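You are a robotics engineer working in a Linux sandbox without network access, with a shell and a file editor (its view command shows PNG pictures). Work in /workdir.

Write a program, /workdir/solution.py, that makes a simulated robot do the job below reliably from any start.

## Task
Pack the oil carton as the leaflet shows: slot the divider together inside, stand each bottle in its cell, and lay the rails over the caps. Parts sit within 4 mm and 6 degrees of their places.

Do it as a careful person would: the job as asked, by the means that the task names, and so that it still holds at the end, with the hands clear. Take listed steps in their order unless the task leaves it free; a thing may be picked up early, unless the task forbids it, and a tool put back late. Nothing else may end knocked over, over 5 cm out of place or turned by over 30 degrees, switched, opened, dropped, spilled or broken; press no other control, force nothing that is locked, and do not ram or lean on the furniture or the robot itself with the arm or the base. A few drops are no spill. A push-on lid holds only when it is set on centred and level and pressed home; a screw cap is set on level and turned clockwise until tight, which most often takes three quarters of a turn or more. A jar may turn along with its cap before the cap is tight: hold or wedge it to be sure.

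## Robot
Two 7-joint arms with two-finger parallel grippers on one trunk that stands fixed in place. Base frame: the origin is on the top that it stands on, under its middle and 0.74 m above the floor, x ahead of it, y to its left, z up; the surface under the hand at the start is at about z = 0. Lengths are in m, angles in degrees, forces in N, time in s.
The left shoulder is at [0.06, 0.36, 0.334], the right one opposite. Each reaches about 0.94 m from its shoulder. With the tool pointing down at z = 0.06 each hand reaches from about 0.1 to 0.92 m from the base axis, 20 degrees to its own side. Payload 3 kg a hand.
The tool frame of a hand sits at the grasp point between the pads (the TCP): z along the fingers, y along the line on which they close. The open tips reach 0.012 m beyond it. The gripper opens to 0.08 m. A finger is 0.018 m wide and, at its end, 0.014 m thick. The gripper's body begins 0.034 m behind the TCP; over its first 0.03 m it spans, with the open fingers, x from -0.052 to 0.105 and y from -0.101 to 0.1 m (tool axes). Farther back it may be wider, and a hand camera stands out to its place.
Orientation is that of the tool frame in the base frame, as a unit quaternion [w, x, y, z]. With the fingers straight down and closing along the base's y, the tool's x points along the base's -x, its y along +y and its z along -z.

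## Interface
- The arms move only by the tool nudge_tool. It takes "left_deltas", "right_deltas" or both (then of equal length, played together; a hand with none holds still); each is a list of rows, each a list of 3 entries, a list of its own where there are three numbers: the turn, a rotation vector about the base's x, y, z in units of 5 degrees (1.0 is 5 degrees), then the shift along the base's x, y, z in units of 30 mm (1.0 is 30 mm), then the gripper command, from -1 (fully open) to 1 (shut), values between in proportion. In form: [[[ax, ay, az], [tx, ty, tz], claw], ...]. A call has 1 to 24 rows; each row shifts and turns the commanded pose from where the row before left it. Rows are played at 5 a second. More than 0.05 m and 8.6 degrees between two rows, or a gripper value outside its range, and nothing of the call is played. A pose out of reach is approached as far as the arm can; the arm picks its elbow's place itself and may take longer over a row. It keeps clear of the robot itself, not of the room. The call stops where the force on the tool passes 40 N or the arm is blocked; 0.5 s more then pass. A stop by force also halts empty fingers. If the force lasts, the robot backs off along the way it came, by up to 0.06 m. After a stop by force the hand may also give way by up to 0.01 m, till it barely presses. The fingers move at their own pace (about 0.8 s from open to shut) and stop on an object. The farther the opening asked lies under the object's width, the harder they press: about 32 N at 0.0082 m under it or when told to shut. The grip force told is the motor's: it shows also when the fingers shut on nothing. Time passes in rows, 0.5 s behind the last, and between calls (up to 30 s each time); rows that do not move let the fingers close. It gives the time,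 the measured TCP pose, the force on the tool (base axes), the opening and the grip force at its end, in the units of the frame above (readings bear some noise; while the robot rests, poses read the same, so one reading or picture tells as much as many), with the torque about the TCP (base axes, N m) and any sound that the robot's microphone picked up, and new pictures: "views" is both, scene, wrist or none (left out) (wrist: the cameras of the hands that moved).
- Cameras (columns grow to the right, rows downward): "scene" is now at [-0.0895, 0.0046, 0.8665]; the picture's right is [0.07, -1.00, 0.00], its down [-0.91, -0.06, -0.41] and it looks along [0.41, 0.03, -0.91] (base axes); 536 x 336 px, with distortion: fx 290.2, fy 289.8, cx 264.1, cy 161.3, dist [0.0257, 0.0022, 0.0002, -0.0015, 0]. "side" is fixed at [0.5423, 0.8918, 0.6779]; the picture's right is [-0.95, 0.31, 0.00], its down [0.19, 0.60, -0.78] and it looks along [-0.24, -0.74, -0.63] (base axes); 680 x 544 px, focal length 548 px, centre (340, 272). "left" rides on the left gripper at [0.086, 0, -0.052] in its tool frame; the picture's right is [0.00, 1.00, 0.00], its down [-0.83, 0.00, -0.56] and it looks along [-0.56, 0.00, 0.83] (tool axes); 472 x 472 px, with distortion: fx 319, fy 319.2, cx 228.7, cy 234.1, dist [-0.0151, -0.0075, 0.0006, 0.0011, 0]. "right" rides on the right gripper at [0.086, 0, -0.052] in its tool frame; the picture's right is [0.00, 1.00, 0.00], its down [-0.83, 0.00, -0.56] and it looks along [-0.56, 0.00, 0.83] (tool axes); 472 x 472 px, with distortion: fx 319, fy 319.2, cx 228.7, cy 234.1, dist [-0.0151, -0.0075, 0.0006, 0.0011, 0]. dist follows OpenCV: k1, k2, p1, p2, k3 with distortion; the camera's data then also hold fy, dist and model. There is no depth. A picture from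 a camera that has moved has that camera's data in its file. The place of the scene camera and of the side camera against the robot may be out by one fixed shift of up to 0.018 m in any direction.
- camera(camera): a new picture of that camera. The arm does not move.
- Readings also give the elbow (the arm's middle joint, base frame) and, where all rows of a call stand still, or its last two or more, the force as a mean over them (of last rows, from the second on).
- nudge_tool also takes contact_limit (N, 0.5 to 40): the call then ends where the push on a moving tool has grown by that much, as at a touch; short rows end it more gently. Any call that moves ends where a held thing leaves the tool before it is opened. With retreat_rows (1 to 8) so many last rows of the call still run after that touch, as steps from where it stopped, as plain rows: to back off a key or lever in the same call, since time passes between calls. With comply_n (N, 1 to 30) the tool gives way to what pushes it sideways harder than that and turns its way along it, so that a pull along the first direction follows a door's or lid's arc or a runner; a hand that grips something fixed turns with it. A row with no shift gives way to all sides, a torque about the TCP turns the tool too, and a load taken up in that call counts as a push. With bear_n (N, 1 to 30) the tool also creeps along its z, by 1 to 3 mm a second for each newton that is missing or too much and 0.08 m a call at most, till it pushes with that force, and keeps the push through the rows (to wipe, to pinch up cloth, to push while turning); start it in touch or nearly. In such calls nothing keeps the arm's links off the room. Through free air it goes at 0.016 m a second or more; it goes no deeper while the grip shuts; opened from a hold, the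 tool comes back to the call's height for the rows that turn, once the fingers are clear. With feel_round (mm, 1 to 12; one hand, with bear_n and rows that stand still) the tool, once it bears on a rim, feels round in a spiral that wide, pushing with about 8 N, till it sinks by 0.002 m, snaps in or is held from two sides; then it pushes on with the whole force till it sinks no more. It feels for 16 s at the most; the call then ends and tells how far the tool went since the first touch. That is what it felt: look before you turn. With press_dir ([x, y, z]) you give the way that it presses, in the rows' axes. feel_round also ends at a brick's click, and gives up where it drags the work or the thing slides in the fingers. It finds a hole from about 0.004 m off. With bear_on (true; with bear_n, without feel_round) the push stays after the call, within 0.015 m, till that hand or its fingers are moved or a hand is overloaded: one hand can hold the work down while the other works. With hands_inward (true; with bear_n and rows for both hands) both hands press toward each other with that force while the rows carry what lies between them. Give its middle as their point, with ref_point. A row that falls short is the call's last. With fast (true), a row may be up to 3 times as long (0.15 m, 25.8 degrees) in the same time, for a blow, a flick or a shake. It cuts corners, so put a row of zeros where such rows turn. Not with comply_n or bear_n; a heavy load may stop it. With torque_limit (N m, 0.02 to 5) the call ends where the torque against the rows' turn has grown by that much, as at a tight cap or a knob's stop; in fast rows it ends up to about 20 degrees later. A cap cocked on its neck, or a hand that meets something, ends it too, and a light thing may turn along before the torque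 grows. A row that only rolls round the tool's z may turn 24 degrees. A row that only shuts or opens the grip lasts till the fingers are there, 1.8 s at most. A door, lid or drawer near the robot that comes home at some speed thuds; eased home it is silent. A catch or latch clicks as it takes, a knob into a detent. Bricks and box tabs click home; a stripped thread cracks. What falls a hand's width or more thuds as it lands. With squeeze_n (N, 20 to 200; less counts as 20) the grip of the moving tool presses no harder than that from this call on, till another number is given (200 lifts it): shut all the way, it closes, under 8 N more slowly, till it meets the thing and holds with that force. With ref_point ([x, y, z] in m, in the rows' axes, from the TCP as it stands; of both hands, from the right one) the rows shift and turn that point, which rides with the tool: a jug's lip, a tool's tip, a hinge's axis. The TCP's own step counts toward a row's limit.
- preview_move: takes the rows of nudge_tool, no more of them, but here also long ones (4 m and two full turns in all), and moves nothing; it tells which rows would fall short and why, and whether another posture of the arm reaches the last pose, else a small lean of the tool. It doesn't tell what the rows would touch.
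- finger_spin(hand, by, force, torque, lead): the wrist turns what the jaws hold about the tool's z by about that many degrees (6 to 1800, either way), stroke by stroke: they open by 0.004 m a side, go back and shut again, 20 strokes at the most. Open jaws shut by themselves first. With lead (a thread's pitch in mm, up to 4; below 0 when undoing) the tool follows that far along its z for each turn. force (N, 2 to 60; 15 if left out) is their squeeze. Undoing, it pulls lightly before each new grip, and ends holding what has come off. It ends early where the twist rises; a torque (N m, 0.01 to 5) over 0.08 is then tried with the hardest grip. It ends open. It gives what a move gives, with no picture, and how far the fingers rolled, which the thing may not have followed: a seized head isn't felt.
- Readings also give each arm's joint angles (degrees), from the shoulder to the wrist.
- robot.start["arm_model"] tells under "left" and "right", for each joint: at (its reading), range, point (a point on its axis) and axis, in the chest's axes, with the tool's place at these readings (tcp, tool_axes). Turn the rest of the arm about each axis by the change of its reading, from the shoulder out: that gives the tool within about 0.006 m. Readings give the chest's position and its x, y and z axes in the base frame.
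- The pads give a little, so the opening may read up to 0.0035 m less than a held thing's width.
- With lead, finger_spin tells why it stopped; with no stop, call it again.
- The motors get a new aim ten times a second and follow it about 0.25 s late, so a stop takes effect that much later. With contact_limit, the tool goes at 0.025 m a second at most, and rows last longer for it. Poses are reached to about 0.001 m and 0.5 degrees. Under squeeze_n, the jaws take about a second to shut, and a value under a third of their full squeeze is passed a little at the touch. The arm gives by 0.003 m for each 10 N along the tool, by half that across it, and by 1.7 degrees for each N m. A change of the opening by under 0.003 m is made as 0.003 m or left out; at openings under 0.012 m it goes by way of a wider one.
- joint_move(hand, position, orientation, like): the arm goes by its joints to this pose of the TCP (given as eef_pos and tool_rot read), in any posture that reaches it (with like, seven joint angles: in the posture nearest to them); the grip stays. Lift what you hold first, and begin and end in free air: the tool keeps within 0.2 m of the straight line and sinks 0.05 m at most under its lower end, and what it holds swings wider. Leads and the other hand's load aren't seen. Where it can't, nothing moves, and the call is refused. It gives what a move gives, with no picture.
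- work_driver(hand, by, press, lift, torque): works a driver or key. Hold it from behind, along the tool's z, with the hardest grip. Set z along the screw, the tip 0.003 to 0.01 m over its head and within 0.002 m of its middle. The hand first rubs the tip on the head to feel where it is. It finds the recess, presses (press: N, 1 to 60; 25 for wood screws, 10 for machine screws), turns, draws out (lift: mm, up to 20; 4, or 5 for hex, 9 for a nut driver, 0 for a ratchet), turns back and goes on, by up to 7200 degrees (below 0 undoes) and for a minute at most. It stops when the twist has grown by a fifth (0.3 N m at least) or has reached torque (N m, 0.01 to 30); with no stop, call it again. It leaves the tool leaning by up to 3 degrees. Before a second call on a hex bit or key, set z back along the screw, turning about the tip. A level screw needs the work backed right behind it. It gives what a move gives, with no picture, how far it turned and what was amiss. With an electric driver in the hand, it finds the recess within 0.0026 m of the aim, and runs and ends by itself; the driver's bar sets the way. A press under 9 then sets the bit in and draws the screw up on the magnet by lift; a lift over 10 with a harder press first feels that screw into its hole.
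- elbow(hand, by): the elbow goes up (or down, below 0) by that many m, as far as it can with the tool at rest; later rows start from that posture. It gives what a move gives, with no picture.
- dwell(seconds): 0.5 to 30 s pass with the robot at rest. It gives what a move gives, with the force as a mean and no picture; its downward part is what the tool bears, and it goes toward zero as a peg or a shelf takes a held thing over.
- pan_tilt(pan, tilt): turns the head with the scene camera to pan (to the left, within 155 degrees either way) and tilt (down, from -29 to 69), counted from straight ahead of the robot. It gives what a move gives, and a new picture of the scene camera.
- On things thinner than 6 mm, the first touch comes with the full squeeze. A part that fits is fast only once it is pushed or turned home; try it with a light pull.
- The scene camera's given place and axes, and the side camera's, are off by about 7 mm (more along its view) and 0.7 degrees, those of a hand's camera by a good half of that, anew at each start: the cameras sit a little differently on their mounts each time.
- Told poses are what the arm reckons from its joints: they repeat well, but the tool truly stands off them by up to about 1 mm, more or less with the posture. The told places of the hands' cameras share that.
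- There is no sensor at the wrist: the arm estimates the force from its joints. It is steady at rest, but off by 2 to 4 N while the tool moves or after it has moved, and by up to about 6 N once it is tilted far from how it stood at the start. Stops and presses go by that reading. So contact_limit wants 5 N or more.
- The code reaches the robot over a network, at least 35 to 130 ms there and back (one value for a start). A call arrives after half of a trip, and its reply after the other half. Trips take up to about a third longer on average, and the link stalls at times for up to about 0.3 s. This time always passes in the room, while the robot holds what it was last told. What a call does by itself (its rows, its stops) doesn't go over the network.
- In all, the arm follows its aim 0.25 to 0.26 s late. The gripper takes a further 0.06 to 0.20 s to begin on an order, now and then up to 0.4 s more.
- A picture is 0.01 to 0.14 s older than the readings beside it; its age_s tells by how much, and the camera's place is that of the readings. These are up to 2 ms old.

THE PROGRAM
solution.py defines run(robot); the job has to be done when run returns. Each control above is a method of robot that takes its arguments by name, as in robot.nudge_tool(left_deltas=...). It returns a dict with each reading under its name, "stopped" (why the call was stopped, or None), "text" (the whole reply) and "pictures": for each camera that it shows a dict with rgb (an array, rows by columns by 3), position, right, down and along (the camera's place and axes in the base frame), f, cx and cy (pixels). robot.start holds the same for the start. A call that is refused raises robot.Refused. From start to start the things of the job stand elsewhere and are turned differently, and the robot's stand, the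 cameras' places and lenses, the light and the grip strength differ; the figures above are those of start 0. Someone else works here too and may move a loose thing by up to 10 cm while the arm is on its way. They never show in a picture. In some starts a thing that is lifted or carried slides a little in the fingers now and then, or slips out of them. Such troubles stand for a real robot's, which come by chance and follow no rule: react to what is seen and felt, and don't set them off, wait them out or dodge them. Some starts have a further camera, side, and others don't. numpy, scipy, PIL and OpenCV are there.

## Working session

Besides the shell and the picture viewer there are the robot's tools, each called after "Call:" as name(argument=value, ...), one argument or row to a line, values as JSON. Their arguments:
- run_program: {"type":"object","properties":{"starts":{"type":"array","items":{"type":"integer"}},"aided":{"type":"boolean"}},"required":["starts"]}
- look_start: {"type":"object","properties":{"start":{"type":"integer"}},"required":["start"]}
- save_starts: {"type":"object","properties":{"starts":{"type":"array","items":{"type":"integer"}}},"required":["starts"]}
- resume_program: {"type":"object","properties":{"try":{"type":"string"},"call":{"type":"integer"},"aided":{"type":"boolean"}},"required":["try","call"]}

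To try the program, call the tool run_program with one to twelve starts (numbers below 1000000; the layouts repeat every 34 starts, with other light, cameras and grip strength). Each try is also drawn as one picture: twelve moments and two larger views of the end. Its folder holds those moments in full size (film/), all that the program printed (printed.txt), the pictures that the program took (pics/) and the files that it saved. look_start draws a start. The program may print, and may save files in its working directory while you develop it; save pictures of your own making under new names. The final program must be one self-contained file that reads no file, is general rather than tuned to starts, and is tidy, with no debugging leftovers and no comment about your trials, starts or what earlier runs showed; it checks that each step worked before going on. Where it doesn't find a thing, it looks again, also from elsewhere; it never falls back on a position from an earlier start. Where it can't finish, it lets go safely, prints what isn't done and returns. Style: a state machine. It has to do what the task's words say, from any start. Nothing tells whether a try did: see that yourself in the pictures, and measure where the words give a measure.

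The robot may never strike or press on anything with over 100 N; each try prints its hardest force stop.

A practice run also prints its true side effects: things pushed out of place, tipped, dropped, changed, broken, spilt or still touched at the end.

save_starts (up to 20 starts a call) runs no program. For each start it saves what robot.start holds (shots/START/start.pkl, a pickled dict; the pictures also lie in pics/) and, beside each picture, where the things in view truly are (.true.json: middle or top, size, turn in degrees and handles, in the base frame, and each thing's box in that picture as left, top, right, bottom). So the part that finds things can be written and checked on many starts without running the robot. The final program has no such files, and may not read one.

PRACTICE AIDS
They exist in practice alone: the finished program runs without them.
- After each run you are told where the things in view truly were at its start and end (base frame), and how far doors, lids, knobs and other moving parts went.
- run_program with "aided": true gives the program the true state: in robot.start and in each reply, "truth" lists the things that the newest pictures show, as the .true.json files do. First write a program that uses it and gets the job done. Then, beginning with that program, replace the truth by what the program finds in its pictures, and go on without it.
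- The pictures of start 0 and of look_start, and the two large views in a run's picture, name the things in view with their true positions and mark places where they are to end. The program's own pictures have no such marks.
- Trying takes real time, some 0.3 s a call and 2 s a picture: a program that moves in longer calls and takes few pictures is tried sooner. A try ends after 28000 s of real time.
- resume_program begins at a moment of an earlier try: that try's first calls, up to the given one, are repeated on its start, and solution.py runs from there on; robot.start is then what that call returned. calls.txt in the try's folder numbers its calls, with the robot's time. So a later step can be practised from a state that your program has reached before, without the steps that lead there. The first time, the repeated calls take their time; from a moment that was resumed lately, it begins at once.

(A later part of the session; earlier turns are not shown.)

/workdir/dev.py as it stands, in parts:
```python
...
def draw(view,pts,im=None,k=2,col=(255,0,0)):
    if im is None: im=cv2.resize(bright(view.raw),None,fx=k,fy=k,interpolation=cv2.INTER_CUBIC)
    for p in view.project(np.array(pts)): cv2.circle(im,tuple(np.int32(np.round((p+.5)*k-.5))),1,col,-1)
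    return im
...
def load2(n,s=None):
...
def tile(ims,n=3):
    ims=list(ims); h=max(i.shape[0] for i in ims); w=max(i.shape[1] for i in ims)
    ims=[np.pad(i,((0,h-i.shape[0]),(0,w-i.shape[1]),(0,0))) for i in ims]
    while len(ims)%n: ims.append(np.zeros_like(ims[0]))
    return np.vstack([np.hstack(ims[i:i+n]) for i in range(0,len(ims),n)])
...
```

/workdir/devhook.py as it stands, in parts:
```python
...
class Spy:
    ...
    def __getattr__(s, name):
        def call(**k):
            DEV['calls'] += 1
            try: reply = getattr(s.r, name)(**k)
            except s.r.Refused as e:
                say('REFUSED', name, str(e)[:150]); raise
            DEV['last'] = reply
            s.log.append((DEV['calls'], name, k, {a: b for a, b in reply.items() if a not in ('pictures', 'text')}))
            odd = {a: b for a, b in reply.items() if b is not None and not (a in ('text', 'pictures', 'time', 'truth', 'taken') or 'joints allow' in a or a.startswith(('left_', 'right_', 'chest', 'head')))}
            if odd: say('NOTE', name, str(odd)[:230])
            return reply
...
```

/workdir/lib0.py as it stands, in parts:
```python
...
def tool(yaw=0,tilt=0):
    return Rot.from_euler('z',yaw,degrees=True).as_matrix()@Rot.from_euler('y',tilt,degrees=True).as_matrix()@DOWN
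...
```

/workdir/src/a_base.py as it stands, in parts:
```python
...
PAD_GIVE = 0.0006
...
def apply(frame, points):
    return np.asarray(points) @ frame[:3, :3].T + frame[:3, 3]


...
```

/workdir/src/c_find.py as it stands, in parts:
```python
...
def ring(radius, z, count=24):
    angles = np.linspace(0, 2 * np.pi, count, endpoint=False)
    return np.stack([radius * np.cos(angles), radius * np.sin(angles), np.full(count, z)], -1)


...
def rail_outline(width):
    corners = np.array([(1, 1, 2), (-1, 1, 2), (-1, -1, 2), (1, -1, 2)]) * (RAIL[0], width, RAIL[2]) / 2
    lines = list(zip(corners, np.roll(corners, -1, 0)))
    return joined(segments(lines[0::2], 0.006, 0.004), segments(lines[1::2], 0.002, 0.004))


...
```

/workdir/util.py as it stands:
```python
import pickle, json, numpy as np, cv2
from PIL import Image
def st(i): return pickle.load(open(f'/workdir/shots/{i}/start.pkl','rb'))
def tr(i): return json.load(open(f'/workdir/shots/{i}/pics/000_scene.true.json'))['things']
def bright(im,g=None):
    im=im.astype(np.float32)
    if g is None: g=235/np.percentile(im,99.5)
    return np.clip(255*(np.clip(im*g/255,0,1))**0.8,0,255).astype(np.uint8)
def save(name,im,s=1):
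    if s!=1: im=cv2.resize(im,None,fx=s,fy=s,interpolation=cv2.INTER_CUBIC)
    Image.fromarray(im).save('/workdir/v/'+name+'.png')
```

```bash
cd /workdir; for s in 3 12; do echo == $s; grep -n "plan rail" runs/011_start$s/out.txt | head -1; grep -E "False|overlook|NOTE|REFUSED|BADLY|NO PLAN|LOST|SURVEY|route .* None|END" runs/011_start$s/out.txt | cut -c1-190 | head -40; done; awk '/INSPECT/{f=1} f' runs/011_start3/out.txt | cut -c1-170 | head -70
```

```text
== 3
294:#415 v120 plan rail left 4.5 hold 14 [336.87 393.44] [ -5. -23.  -1. 166.  -3.  57.  -3.] slot
#2 v-1 -- SURVEY
#30 v9 NOTE preview_move {'every row is in reach': ''}
#40 v12 NOTE preview_move {'every row is in reach': ''}
#51 v15 NOTE preview_move {'every row is in reach': ''}
#61 v18 NOTE preview_move {'every row is in reach': ''}
#72 v21 NOTE preview_move {'every row is in reach': ''}
#82 v24 NOTE preview_move {'every row is in reach': ''}
#93 v27 NOTE preview_move {'every row is in reach': ''}
#103 v30 NOTE preview_move {'every row is in reach': ''}
#114 v33 NOTE preview_move {'every row is in reach': ''}
#124 v36 NOTE preview_move {'every row is in reach': ''}
#135 v39 NOTE preview_move {'every row is in reach': ''}
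#145 v42 NOTE preview_move {'every row is in reach': ''}
#156 v45 NOTE preview_move {'every row is in reach': ''}
#166 v48 NOTE preview_move {'every row is in reach': ''}
#179 v51 NOTE preview_move {'every row is in reach': ''}
#189 v54 NOTE preview_move {'every row is in reach': ''}
#199 v57 NOTE preview_move {'every row is in reach': ''}
#209 v60 NOTE preview_move {'every row is in reach': ''}
#220 v63 NOTE preview_move {'every row is in reach': ''}
#230 v66 NOTE preview_move {'every row is in reach': ''}
#231 v67 carton False [-0.39 -0.36  0.06] 0.87 [-0.39 -0.56  0.05] 0.93 [0.11 0.38 0.14]
#233 v68 overlook (array([-0.64, -0.27,  0.04]), np.float64(0.9))
#235 v68 NOTE preview_move {'every row is in reach': ''}
#248 v71 NOTE preview_move {'every row is in reach': ''}
#258 v74 NOTE preview_move {'every row is in reach': ''}
#269 v77 NOTE preview_move {'every row is in reach': ''}
#280 v80 NOTE preview_move {'every row is in reach': ''}
#290 v83 NOTE preview_move {'every row is in reach': ''}
#300 v86 NOTE preview_move {'every row is in reach': ''}
#310 v89 NOTE preview_move {'every row is in reach': ''}
#320 v92 NOTE preview_move {'every row is in reach': ''}
#333 v95 NOTE preview_move {'every row is in reach': ''}
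#343 v98 NOTE preview_move {'every row is in reach': ''}
#354 v101 NOTE preview_move {'every row is in reach': ''}
#364 v104 NOTE preview_move {'every row is in reach': ''}
#374 v107 NOTE preview_move {'every row is in reach': ''}
#384 v110 NOTE preview_move {'every row is in reach': ''}
#392 v113 BADLY SEATED
#396 v113 NOTE preview_move {'every row is in reach': ''}
== 12
284:#402 v117 plan rail left 6.2 hold 21 [335.72 545.97] [-23.  -8.  -6. 152. -17.  64. -19.] slot
#2 v-1 -- SURVEY
#30 v9 NOTE preview_move {'every row is in reach': ''}
#40 v12 NOTE preview_move {'every row is in reach': ''}
#51 v15 NOTE preview_move {'every row is in reach': ''}
#61 v18 NOTE preview_move {'every row is in reach': ''}
#74 v21 NOTE preview_move {'every row is in reach': ''}
#84 v24 NOTE preview_move {'every row is in reach': ''}
#93 v27 carton False [ 0.18 -0.34 -0.12] 0.37 [-2.42  0.12 -0.13] 0.87 [0.08 0.13 0.07]
#95 v28 overlook (array([-2.57,  0.73, -0.12]), np.float64(0.9))
#97 v28 NOTE preview_move {'every row is in reach': ''}
#107 v31 NOTE preview_move {'every row is in reach': ''}
#120 v34 NOTE preview_move {'every row is in reach': ''}
#130 v37 NOTE preview_move {'every row is in reach': ''}
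#141 v40 NOTE preview_move {'every row is in reach': ''}
#151 v43 NOTE preview_move {'every row is in reach': ''}
#162 v46 NOTE preview_move {'every row is in reach': ''}
#172 v49 NOTE preview_move {'every row is in reach': ''}
#182 v52 NOTE preview_move {'every row is in reach': ''}
#192 v55 NOTE preview_move {'every row is in reach': ''}
#193 v56 carton False [-0.53  0.34  0.28] 0.73 [-0.76  1.17  0.14] 0.92 [0.47 0.5  0.33]
#195 v57 overlook (array([-0.8 ,  0.71,  0.16]), np.float64(0.72))
#197 v57 NOTE preview_move {'every row is in reach': ''}
#209 v60 NOTE preview_move {'every row is in reach': ''}
#219 v63 NOTE preview_move {'every row is in reach': ''}
#229 v66 NOTE preview_move {'every row is in reach': ''}
#239 v69 NOTE preview_move {'every row is in reach': ''}
#250 v72 NOTE preview_move {'every row is in reach': ''}
#260 v75 NOTE preview_move {'every row is in reach': ''}
#261 v76 carton False [-0.37  0.56  0.1 ] 0.81 [-1.07  0.62  0.13] 0.93 [0.36 0.13 0.14]
#263 v77 overlook (array([-0.67,  0.86,  0.09]), np.float64(0.88))
#265 v77 NOTE preview_move {'every row is in reach': ''}
#278 v80 NOTE preview_move {'every row is in reach': ''}
#288 v83 NOTE preview_move {'every row is in reach': ''}
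#298 v86 NOTE preview_move {'every row is in reach': ''}
#308 v89 NOTE preview_move {'every row is in reach': ''}
#319 v92 NOTE preview_move {'every row is in reach': ''}
#329 v95 NOTE preview_move {'every row is in reach': ''}
#339 v98 NOTE preview_move {'every row is in reach': ''}
#349 v101 NOTE preview_move {'every row is in reach': ''}
#359 v104 NOTE preview_move {'every row is in reach': ''}
#413 v119 -- INSPECT
#415 v120 overlook (array([ 0.15,  0.12, -0.07]), np.float64(0.93))
#415 v120 sight blue 0.81 [0.83 0.04 0.  ] [0. 0. 0.]
#415 v120 sight blue 0.67 [-0.2 -0.   0. ] [0. 0. 0.]
#415 v120 sight blue 1.0 [0.24 0.4  0.  ] [0. 0. 0.]
#415 v120 sight blue 0.83 [0.9  1.37 0.  ] [0. 0. 0.]
#415 v120 sight green 0.77 [-0.88  0.28  0.  ] [0. 0. 0.]
#415 v120 sight green 0.71 [ 0.4  -0.32  0.  ] [0. 0. 0.]
#415 v120 sight green 0.94 [-0.17  1.01  0.  ] [0. 0. 0.]
#415 v120 sight green 0.81 [-0.51  0.27  0.  ] [0. 0. 0.]
#415 v120 sight orange 0.92 [-0.97  0.67  0.  ] [0. 0. 0.]
#415 v120 sight orange 0.98 [ 0.37 -0.69  0.  ] [0. 0. 0.]
#415 v120 sight orange 1.0 [-0.71  0.27  0.  ] [0. 0. 0.]
#415 v120 sight orange 1.0 [ 0.18 -0.06  0.  ] [0. 0. 0.]
#415 v120 -- CHOOSE
#415 v120 plan rail left 4.5 hold 14 [336.87 393.44] [ -5. -23.  -1. 166.  -3.  57.  -3.] slot
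#417 v120 NOTE preview_move {'every row is in reach': ''}
#418 v121 sight rail 1.0 [ 0.01 -0.27  0.  ] [ 0.    0.   -0.06]
#420 v122 sight rail 1.0 [-0.03  0.15  0.  ] [0.   0.   0.02]
#423 v122 grip [-0.19  0.14 -0.17] 0.0293
#427 v123 NOTE preview_move {'every row is in reach': ''}
#427 v123 -- INSERT
#428 v124 held 0.95 [-0.04 -0.04 -0.35] [-0.01  0.53 -0.11] 29.3
#428 v124 carton True [-0.43  0.16  0.  ] 0.96 [-0.45  0.17  0.  ] 0.96 [0.14 0.09 0.08]
#432 v125 held 1.0 [-0.05 -0.03  0.02] [-0.01  0.12 -0.11] 29.3
#432 v125 at seat [ 0.44 -0.09  1.35] [ 0.09 -0.18 -0.17]
#436 v126 carton True [ 0.11 -0.16  0.03] 0.97 [ 0.11 -0.17  0.03] 0.97 [0.1  0.1  0.08]
#436 v126 sight rail 1.0 [ 0.38 -0.04 -1.64] [-0.27 -1.32 -0.25]
#436 v126 BADLY SEATED
#436 v126 -- CHOOSE
#436 v126 plan rail left 5.2 hold 0 [368.07  66.17] [ 34.  -4.  10. 149.  11.  42.  37.] slot
#438 v126 NOTE preview_move {'every row is in reach': ''}
#439 v127 sight rail 1.0 [ 0.23 -0.3   0.04] [-0.37  0.2   0.02]
#441 v128 sight rail 1.0 [-0.35  0.23 -0.2 ] [0.08 1.01 0.08]
#444 v128 grip [ 0.13  0.02 -0.01] 0.0289
#448 v129 NOTE preview_move {'every row is in reach': ''}
#448 v129 -- INSERT
#449 v130 held 0.93 [-0.05 -0.12  1.29] [-0.01  0.29 -0.15] 28.9
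#449 v130 carton True [-0.15 -0.25 -0.09] 0.95 [-0.15 -0.26 -0.09] 0.95 [0.08 0.09 0.07]
#453 v131 held 1.0 [ 0.06 -0.11  1.81] [-0.01 -0.2  -0.15] 28.9
#453 v131 at seat [-0.96 -0.49  0.92] [ 0.07 -0.28 -0.15]
#457 v132 carton True [0.16 0.19 0.05] 0.92 [0.16 0.2  0.06] 0.93 [0.08 0.1  0.08]
#457 v132 sight rail 1.0 [ 0.46 -0.65 -1.99] [-0.58 -1.58 -0.13]
#457 v132 BADLY SEATED
#457 v132 -- CHOOSE
#457 v132 plan rail left 7.3 hold 0 [368.18  65.5 ] [ 34.  -4.  10. 149.  11.  42.  37.] slot
#459 v132 NOTE preview_move {'every row is in reach': ''}
#460 v133 sight rail 1.0 [-0.01  0.02 -0.24] [-0.14 -0.04  0.05]
#462 v134 sight rail 1.0 [-0.48  0.09 -0.46] [-0.02  1.5   0.01]
#465 v134 grip [ 0.37 -0.01  0.04] 0.0289
#469 v135 NOTE preview_move {'every row is in reach': ''}
#469 v135 -- INSERT
#470 v136 held 0.88 [-0.02 -0.05  1.72] [0.   0.82 0.04] 28.9
#470 v136 carton True [-0.01 -0.02 -0.01] 0.97 [-0.01 -0.02 -0.01] 0.97 [0.08 0.09 0.07]
#474 v137 held 1.0 [0.07 0.02 2.46] [0.01 0.23 0.09] 28.9
#474 v137 at seat [-0.22  0.37  1.42] [-0.25 -0.86  0.  ]
#478 v138 carton True [-0.11 -0.14  0.04] 0.94 [-0.12 -0.15  0.04] 0.95 [0.08 0.09 0.07]
#478 v138 sight rail 1.0 [ 0.01 -0.1  -2.52] [-0.68 -1.86  0.08]
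#478 v138 BADLY SEATED
#478 v138 -- CHOOSE
#478 v138 plan rail left 9.2 hold 0 [367.59  65.87] [ 34.  -5.  10. 149.  11.  41.  37.] slot
#480 v138 NOTE preview_move {'every row is in reach': ''}
#481 v139 sight rail 1.0 [-0.01  0.09 -0.09] [-0.23 -0.05 -0.01]
#483 v140 sight rail 0.99 [-0.34  0.04 -0.48] [-0.02  1.77  0.  ]
#486 v140 grip [-0.21 -0.21  0.73] 0.0289
#489 v141 NOTE preview_move {'every row is in reach': ''}
#489 v141 -- INSERT
#490 v142 held 0.93 [-0.16  0.02  1.87] [0.   0.46 0.01] 28.9
#490 v142 carton True [ 0.01  0.09 -0.09] 0.95 [ 0.01  0.1  -0.09] 0.96 [0.09 0.09 0.07]
#494 v143 held 0.98 [-0.01  0.05  2.64] [ 0.01 -0.22  0.04] 28.9
```

```bash
cd /workdir && sed -i "s/'joints allow' in a or/'joints allow' in a or 'every row' in a or/" devhook.py; grep -v "every row" runs/011_start3/out.txt | sed -n '/^#37[0-9] /,/^#413/p' | cut -c1-170; grep -v "every row" runs/011_start12/out.txt | awk '/INSPECT/{f=1} f' | grep -E "sight rail|BADLY|at seat|NOTE|END|plan" | cut -c1-140 | awk 'NR<=26'; tail -1 runs/011_start12/out.txt; grep -h "^#.* held" runs/011_start{3,12}/out.txt | awk '$NF>15 && $NF<25' | cut -c1-90 | head -24
```

```text
#372 v107 carton True [-0.15 -0.13  0.1 ] 0.98 [-0.15 -0.14  0.1 ] 0.98 [0.1  0.1  0.07]
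#372 v107 sight orange 1.0 [-0.65  0.28  0.  ] [0. 0. 0.]
#372 v107 -- CHOOSE
#372 v107 plan orange right 11.8 hold 5 [ 202.23 -400.86] [-12. -29.  -4. 168.  -2.  86.   1.] slot
#375 v108 sight orange 1.0 [0.08 0.39 0.  ] [0. 0. 0.]
#377 v109 sight orange 0.82 [ 0.5  -0.18  0.  ] [0. 0. 0.]
#380 v109 grip [-0.55  0.47  0.01] 0.0213
#384 v110 -- INSERT
#385 v111 held 0.57 [-4.95  0.01 -2.6 ] [-0.    3.34 -0.  ] 21.3
#385 v111 carton True [-0.17  0.16 -0.03] 0.92 [-0.19  0.16 -0.04] 0.92 [0.22 0.11 0.09]
#388 v112 held 0.6 [-1.71  0.13 -5.57] [ 0.02  1.97 -0.  ] 21.3
#388 v112 at seat [ 3.5  -0.48 -2.59] [-0.26 -1.41  0.26]
#392 v113 carton True [ 0.27  0.12 -0.04] 0.93 [ 0.28  0.12 -0.04] 0.93 [0.12 0.1  0.08]
#392 v113 sight orange 0.88 [ 4.3  -0.37  0.  ] [ 0.  0. -0.]
#392 v113 BADLY SEATED
#392 v113 -- CHOOSE
#392 v113 plan orange left 5.4 hold 0 [445.18  66.66] [ 27.   4.   8. 133.   7.  52.  32.] slot
#392 v113 route right 2 [ 28.   28.3  11.8 100.3  26.7  80.6  41.9] [-39.28 -39.06 -10.91 141.15  -7.02  77.49 -26.24]
#397 v114 sight orange 1.0 [-0.08  0.21  0.  ] [ 0.  0. -0.]
#399 v115 sight orange 1.0 [ 0.18 -0.1   0.  ] [0. 0. 0.]
#402 v115 grip [-0.38  0.25  0.34] 0.0217
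#405 v116 -- INSERT
#406 v117 held 0.98 [-0.6   0.13  0.29] [0.08 0.31 0.01] 21.7
#406 v117 carton True [-0.04 -0.03  0.11] 0.99 [-0.04 -0.03  0.12] 0.99 [0.23 0.1  0.11]
#409 v118 held 0.4 [0.2  0.03 0.12] [-0.   -0.08 -0.  ] 21.7
#409 v118 at seat [ 0.64 -0.35  1.24] [-0.23 -0.02  0.12]
#413 v119 carton True [ 0.3  -0.04  0.06] 0.98 [ 0.33 -0.05  0.07] 0.98 [0.19 0.1  0.11]
#402 v117 plan rail left 6.2 hold 21 [335.72 545.97] [-23.  -8.  -6. 152. -17.  64. -19.] slot
#405 v118 sight rail 1.0 [-0.56  0.04  0.  ] [ 0.    0.   -0.04]
#407 v119 sight rail 1.0 [-0.3   0.19  0.  ] [ 0.    0.   -0.01]
#419 v122 at seat [ 0.24 -0.31  0.37] [-0.18  0.51  0.21]
#423 v123 sight rail 1.0 [ 0.53 -0.4   0.78] [0.08 0.32 0.4 ]
#423 v123 plan rail left 6.7 hold 14 [251.61 630.16] [-42. -14. -10. 158. -15.  55. -19.] slot
#426 v124 sight rail 1.0 [ 0.88 -0.71  0.  ] [ 0.    0.   -0.04]
#428 v125 sight rail 1.0 [ 0.   -0.11  0.  ] [0. 0. 0.]
#443 v129 at seat [ 0.59 -0.74  3.49] [ 0.07 -1.95  0.  ]
#449 v131 at seat [ 1.08 -0.56  3.15] [-0.11 -1.67 -0.33]
#455 v133 at seat [0.63 0.12 3.12] [ 0.14 -1.34  0.33]
#461 v135 at seat [ 1.67 -0.77  2.51] [-0.19 -1.96 -0.19]
#467 v137 at seat [ 0.96 -0.27  3.34] [ 0.07 -1.51  0.17]
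#476 v138 plan rail left 6.1 hold 14 [252.73 629.73] [-42. -14. -10. 158. -15.  55. -19.] slot
#479 v139 sight rail 0.03 [-1.14  1.54  0.  ] [ 0.    0.   -0.42]
#494 v145 plan rail left 6.7 hold 14 [219.44 687.13] [-48.  -9. -13. 152. -16.  54. -22.] slot
#497 v146 sight rail 1.0 [ 0.83 -1.09  0.  ] [0.   0.   0.13]
#499 v147 sight rail 0.96 [0.09 0.06 0.  ] [ 0.    0.   -0.07]
#511 v150 at seat [ 1.08 -0.02  2.97] [-0.08 -1.73 -0.06]
#517 v152 at seat [ 0.9  -0.63  2.7 ] [ 0.01 -1.43 -0.03]
#523 v154 at seat [ 1.18 -0.71  2.62] [ 0.34 -1.72 -0.25]
#529 v156 at seat [1.28 0.43 3.64] [ 0.08 -1.78  0.15]
#535 v158 at seat [ 0.92 -0.24  2.71] [-0.09 -1.61  0.26]
#541 v160 at seat [ 0.77 -0.42  2.64] [ 0.08 -1.49 -0.09]
#550 v161 plan rail left 6.3 hold 14 [220.73 686.63] [-48.  -9. -13. 152. -16.  54. -22.] slot
#553 v162 sight rail 1.0 [-0.39  0.74  0.  ] [0.   0.   0.12]
#772 v212 END cpu 102 time [950.7]
#146 v43 held 1.0 [-0.63 -0.05  0.25] [-0.01  0.52  0.  ] 21.7
#149 v44 held 0.48 [17.47  0.03 -0.39] [  0.01 -10.08   0.  ] 21.7
#167 v49 held 1.0 [-0.38 -0.08  0.31] [-0.02  0.53  0.  ] 21.7
#170 v50 held 0.52 [ 7.39 -0.04 -0.16] [-0.01 -4.16 -0.  ] 21.7
#190 v55 held 1.0 [-0.61 -0.19  0.38] [-0.07  0.41  0.  ] 21.7
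#193 v56 held 0.48 [18.77 -0.02  0.36] [  0.  -11.4   0. ] 21.7
#210 v61 held 1.0 [-0.81 -0.17  0.35] [-0.05  0.43 -0.  ] 21.7
#213 v62 held 0.5 [23.54  0.27  0.84] [  0.07 -14.35   0.02] 21.7
#231 v67 held 1.0 [-0.4   0.16  0.29] [0.04 0.23 0.01] 21.7
#236 v69 held 1.0 [-0.19  0.18  0.48] [ 0.09 -0.05  0.01] 21.7
#239 v70 held 0.5 [10.12  0.03  1.19] [ 0.02 -7.22  0.  ] 21.7
#259 v75 held 1.0 [-0.36 -0.08  0.43] [-0.03  0.36 -0.  ] 21.7
#262 v76 held 0.52 [18.87 -0.13  2.83] [ -0.02 -13.21  -0.01] 21.7
#281 v81 held 0.98 [-0.18  0.04  0.21] [0.03 0.32 0.01] 21.7
#284 v82 held 0.52 [9.27 0.05 2.51] [ 0.02 -6.97  0.01] 21.7
#301 v87 held 0.62 [-0.92 -0.01  0.46] [-0.01  0.61 -0.  ] 21.7
#304 v88 held 0.6 [-0.92  0.08 -0.48] [0.02 0.77 0.  ] 21.7
#321 v93 held 1.0 [-0.49  0.05  0.25] [0.05 0.39 0.01] 21.3
#324 v94 held 0.5 [19.27  0.01  4.26] [ -0.   -14.38  -0.  ] 21.3
#344 v99 held 0.98 [-0.39 -0.33 -0.25] [-0.16  0.46 -0.05] 21.7
#347 v100 held 0.57 [ 3.09 -0.05  1.06] [-0.01 -2.36 -0.  ] 21.7
#365 v105 held 0.62 [-1.44  0.01  0.27] [-0.    0.44 -0.  ] 21.7
#368 v106 held 0.58 [-1.37 -0.02  0.43] [-0.01  0.43 -0.  ] 21.7
#385 v111 held 0.57 [-4.95  0.01 -2.6 ] [-0.    3.34 -0.  ] 21.3
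```

View /workdir/runs/011_start12/film.png

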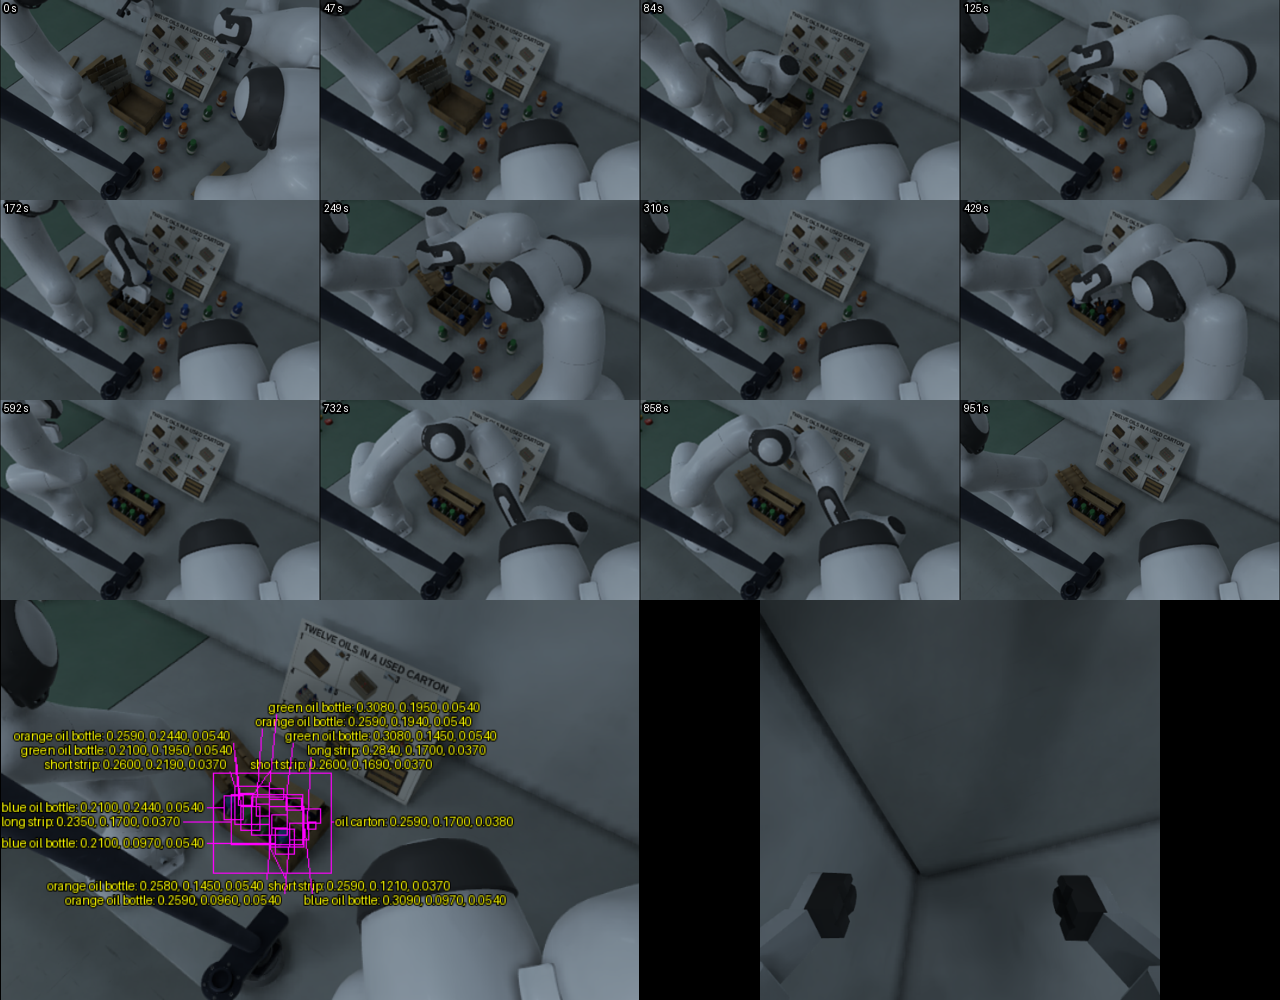

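```bash
cd /workdir && grep -v "every row" runs/011_start12/out.txt | awk '/^#423/{f=1} f' | grep -vE "carton True|-- INSERT" | cut -c1-150 | awk 'NR<=32'; cat > t.py <<'E'
from dev import *
V,D=load2(11,12); ims=[]
for i in (128,129,131,138,139): ims.append(bright(V[i].raw))
V,D=load2(11,3)
for i in (87,105,111,126): ims.append(bright(V[i].raw))
save('a',tile(ims,3))
E
python t.py
```

```text
#423 v123 sight rail 1.0 [ 0.53 -0.4   0.78] [0.08 0.32 0.4 ]
#423 v123 -- CHOOSE
#423 v123 plan rail left 6.7 hold 14 [251.61 630.16] [-42. -14. -10. 158. -15.  55. -19.] slot
#426 v124 sight rail 1.0 [ 0.88 -0.71  0.  ] [ 0.    0.   -0.04]
#428 v125 sight rail 1.0 [ 0.   -0.11  0.  ] [0. 0. 0.]
#431 v125 grip [-0.31  0.42 -0.43] 0.0295
#436 v127 held 1.0 [-0.72 -0.11 -3.41] [-0.01  3.65 -0.07] 29.3
#439 v128 held 1.0 [-0.85 -0.12 -3.91] [-0.01  4.02 -0.08] 29.3
#443 v129 held 1.0 [-0.37 -0.09 -1.68] [-0.    2.24 -0.07] 29.3
#443 v129 at seat [ 0.59 -0.74  3.49] [ 0.07 -1.95  0.  ]
#445 v130 held 1.0 [-0.91 -0.12 -4.02] [ 0.    4.02 -0.07] 29.3
#449 v131 held 1.0 [-0.43 -0.07 -1.85] [ 0.01  2.37 -0.06] 29.3
#449 v131 at seat [ 1.08 -0.56  3.15] [-0.11 -1.67 -0.33]
#451 v132 held 1.0 [-1.02 -0.13 -4.03] [-0.    4.04 -0.08] 29.3
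#455 v133 held 1.0 [-0.51 -0.06 -1.64] [ 0.01  2.45 -0.03] 29.2
#455 v133 at seat [0.63 0.12 3.12] [ 0.14 -1.34  0.33]
#457 v134 held 1.0 [-1.03 -0.1  -3.81] [ 0.    4.08 -0.06] 29.2
#461 v135 held 1.0 [-0.44 -0.07 -1.61] [ 0.01  2.35 -0.05] 29.2
#461 v135 at seat [ 1.67 -0.77  2.51] [-0.19 -1.96 -0.19]
#463 v136 held 1.0 [-1.05 -0.1  -3.87] [ 0.01  4.09 -0.05] 29.2
#467 v137 held 1.0 [-0.59 -0.05 -1.84] [ 0.02  2.57 -0.03] 29.2
#467 v137 at seat [ 0.96 -0.27  3.34] [ 0.07 -1.51  0.17]
#468 v137 -- PUT_BACK
#470 v137 -- SET_DOWN
#471 v138 held 1.0 [-1.75 -0.16 -4.25] [ 0.01  7.01 -0.08] 29.2
#476 v138 -- CHOOSE
#476 v138 plan rail left 6.1 hold 14 [252.73 629.73] [-42. -14. -10. 158. -15.  55. -19.] slot
#479 v139 sight rail 0.03 [-1.14  1.54  0.  ] [ 0.    0.   -0.42]
#480 v139 -- SURVEY
#494 v145 find_carton (array([258.63, 170.16,  89.55]), np.float64(0.95))
#494 v145 -- LOCATE
#494 v145 survey [258.63 170.16  89.55] [340.76 395.01 -19.4 ] [0.49 0.16] rr
```

View /workdir/v/a.png

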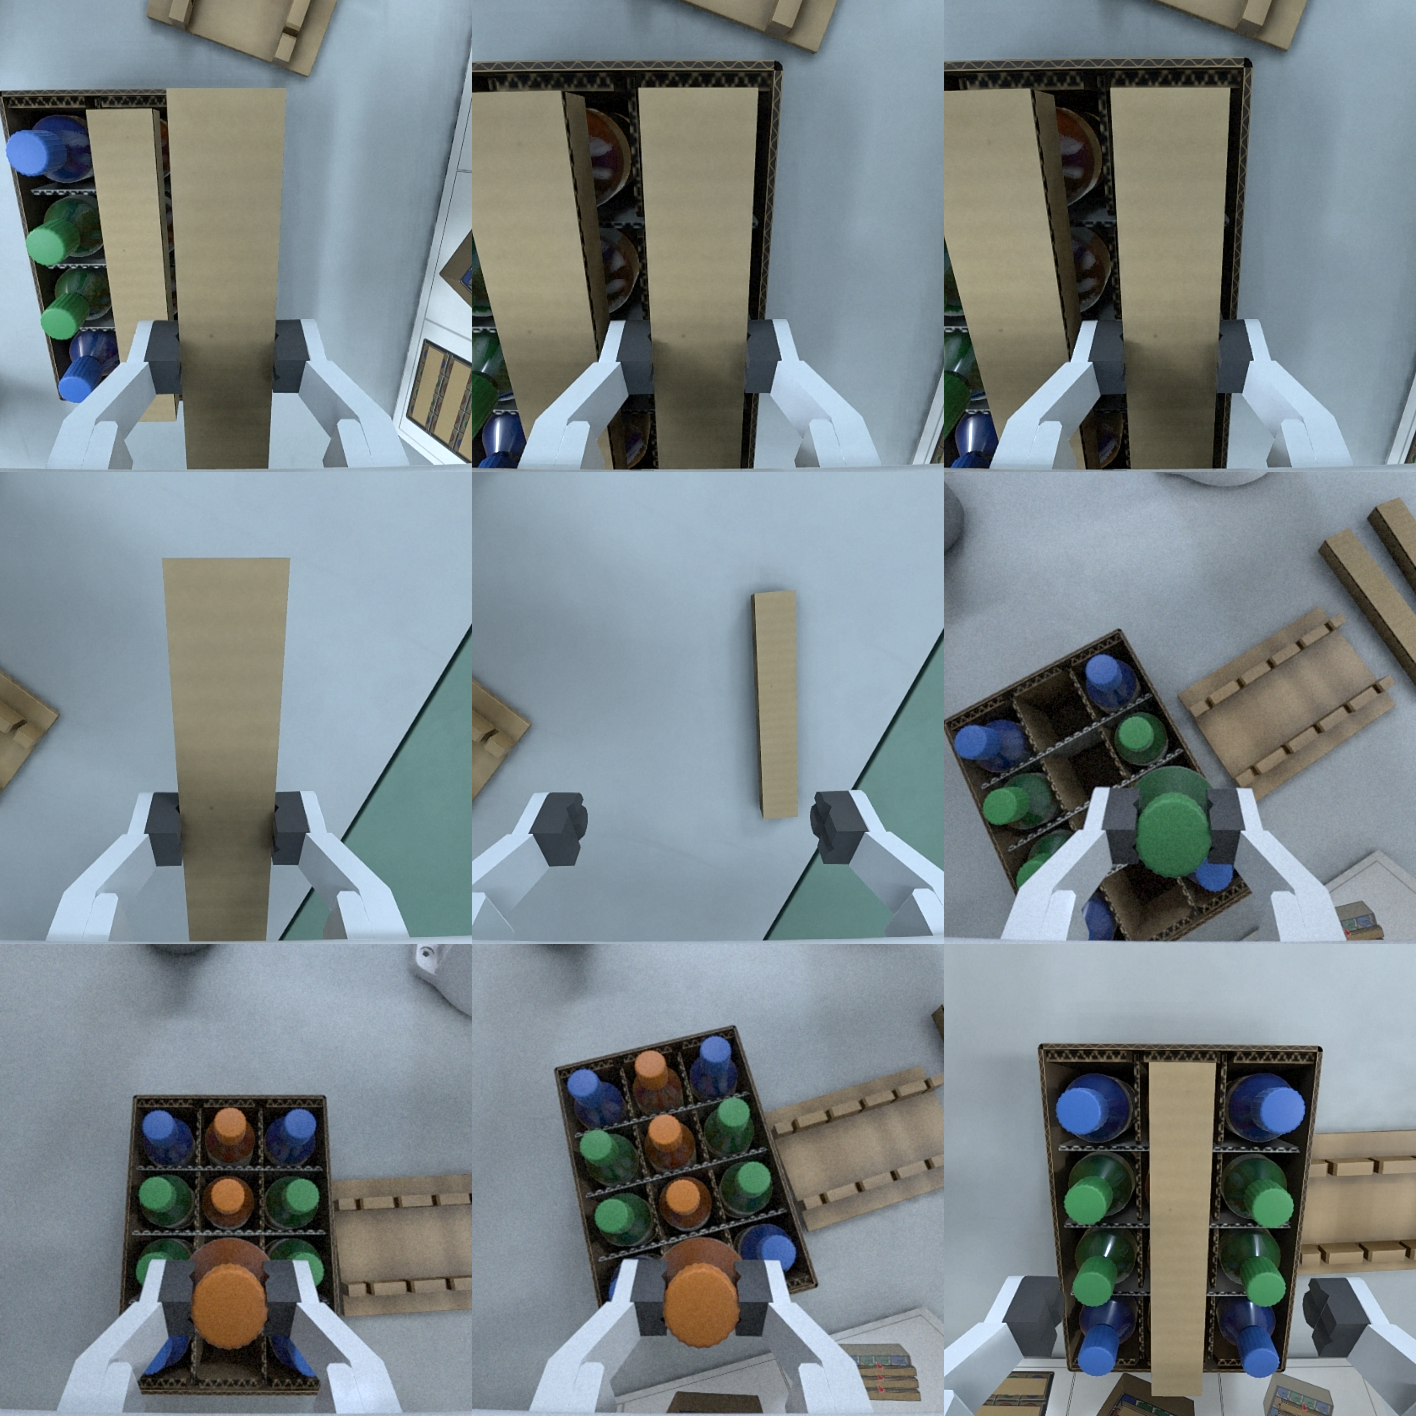

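```bash
cd /workdir && cat > t.py <<'E'
from dev import *
V,D=load2(11,12); ims=[]
for i in (126,127):
    v=V[i]; m=D['views'][127]; 
    im=draw(v,apply(v.tool@m['in_hand'],rail_outline(v.opening+PAD_GIVE)[0]),k=1.5); ims.append(im); print(v.opening)
V,D=load2(11,3)
for i in (42,43,44,110,111,112):
    v=V[i]; m=D['views'][43 if i<50 else 111]; F=v.tool@m['in_hand']
    im=draw(v,apply(F,np.vstack([ring(0.02,0.059,40),ring(0.02,0,40),ring(0.011,0.095),ring(0.011,0.075)])),k=1.5); ims.append(im[200:,170:-170])
save('a',np.vstack([np.hstack(ims[:2]),cv2.resize(tile(ims[2:],6),(1416,326))]))
save('b',tile(ims[2:],3))
E
python t.py
```

```text
0.0295
0.0293
```

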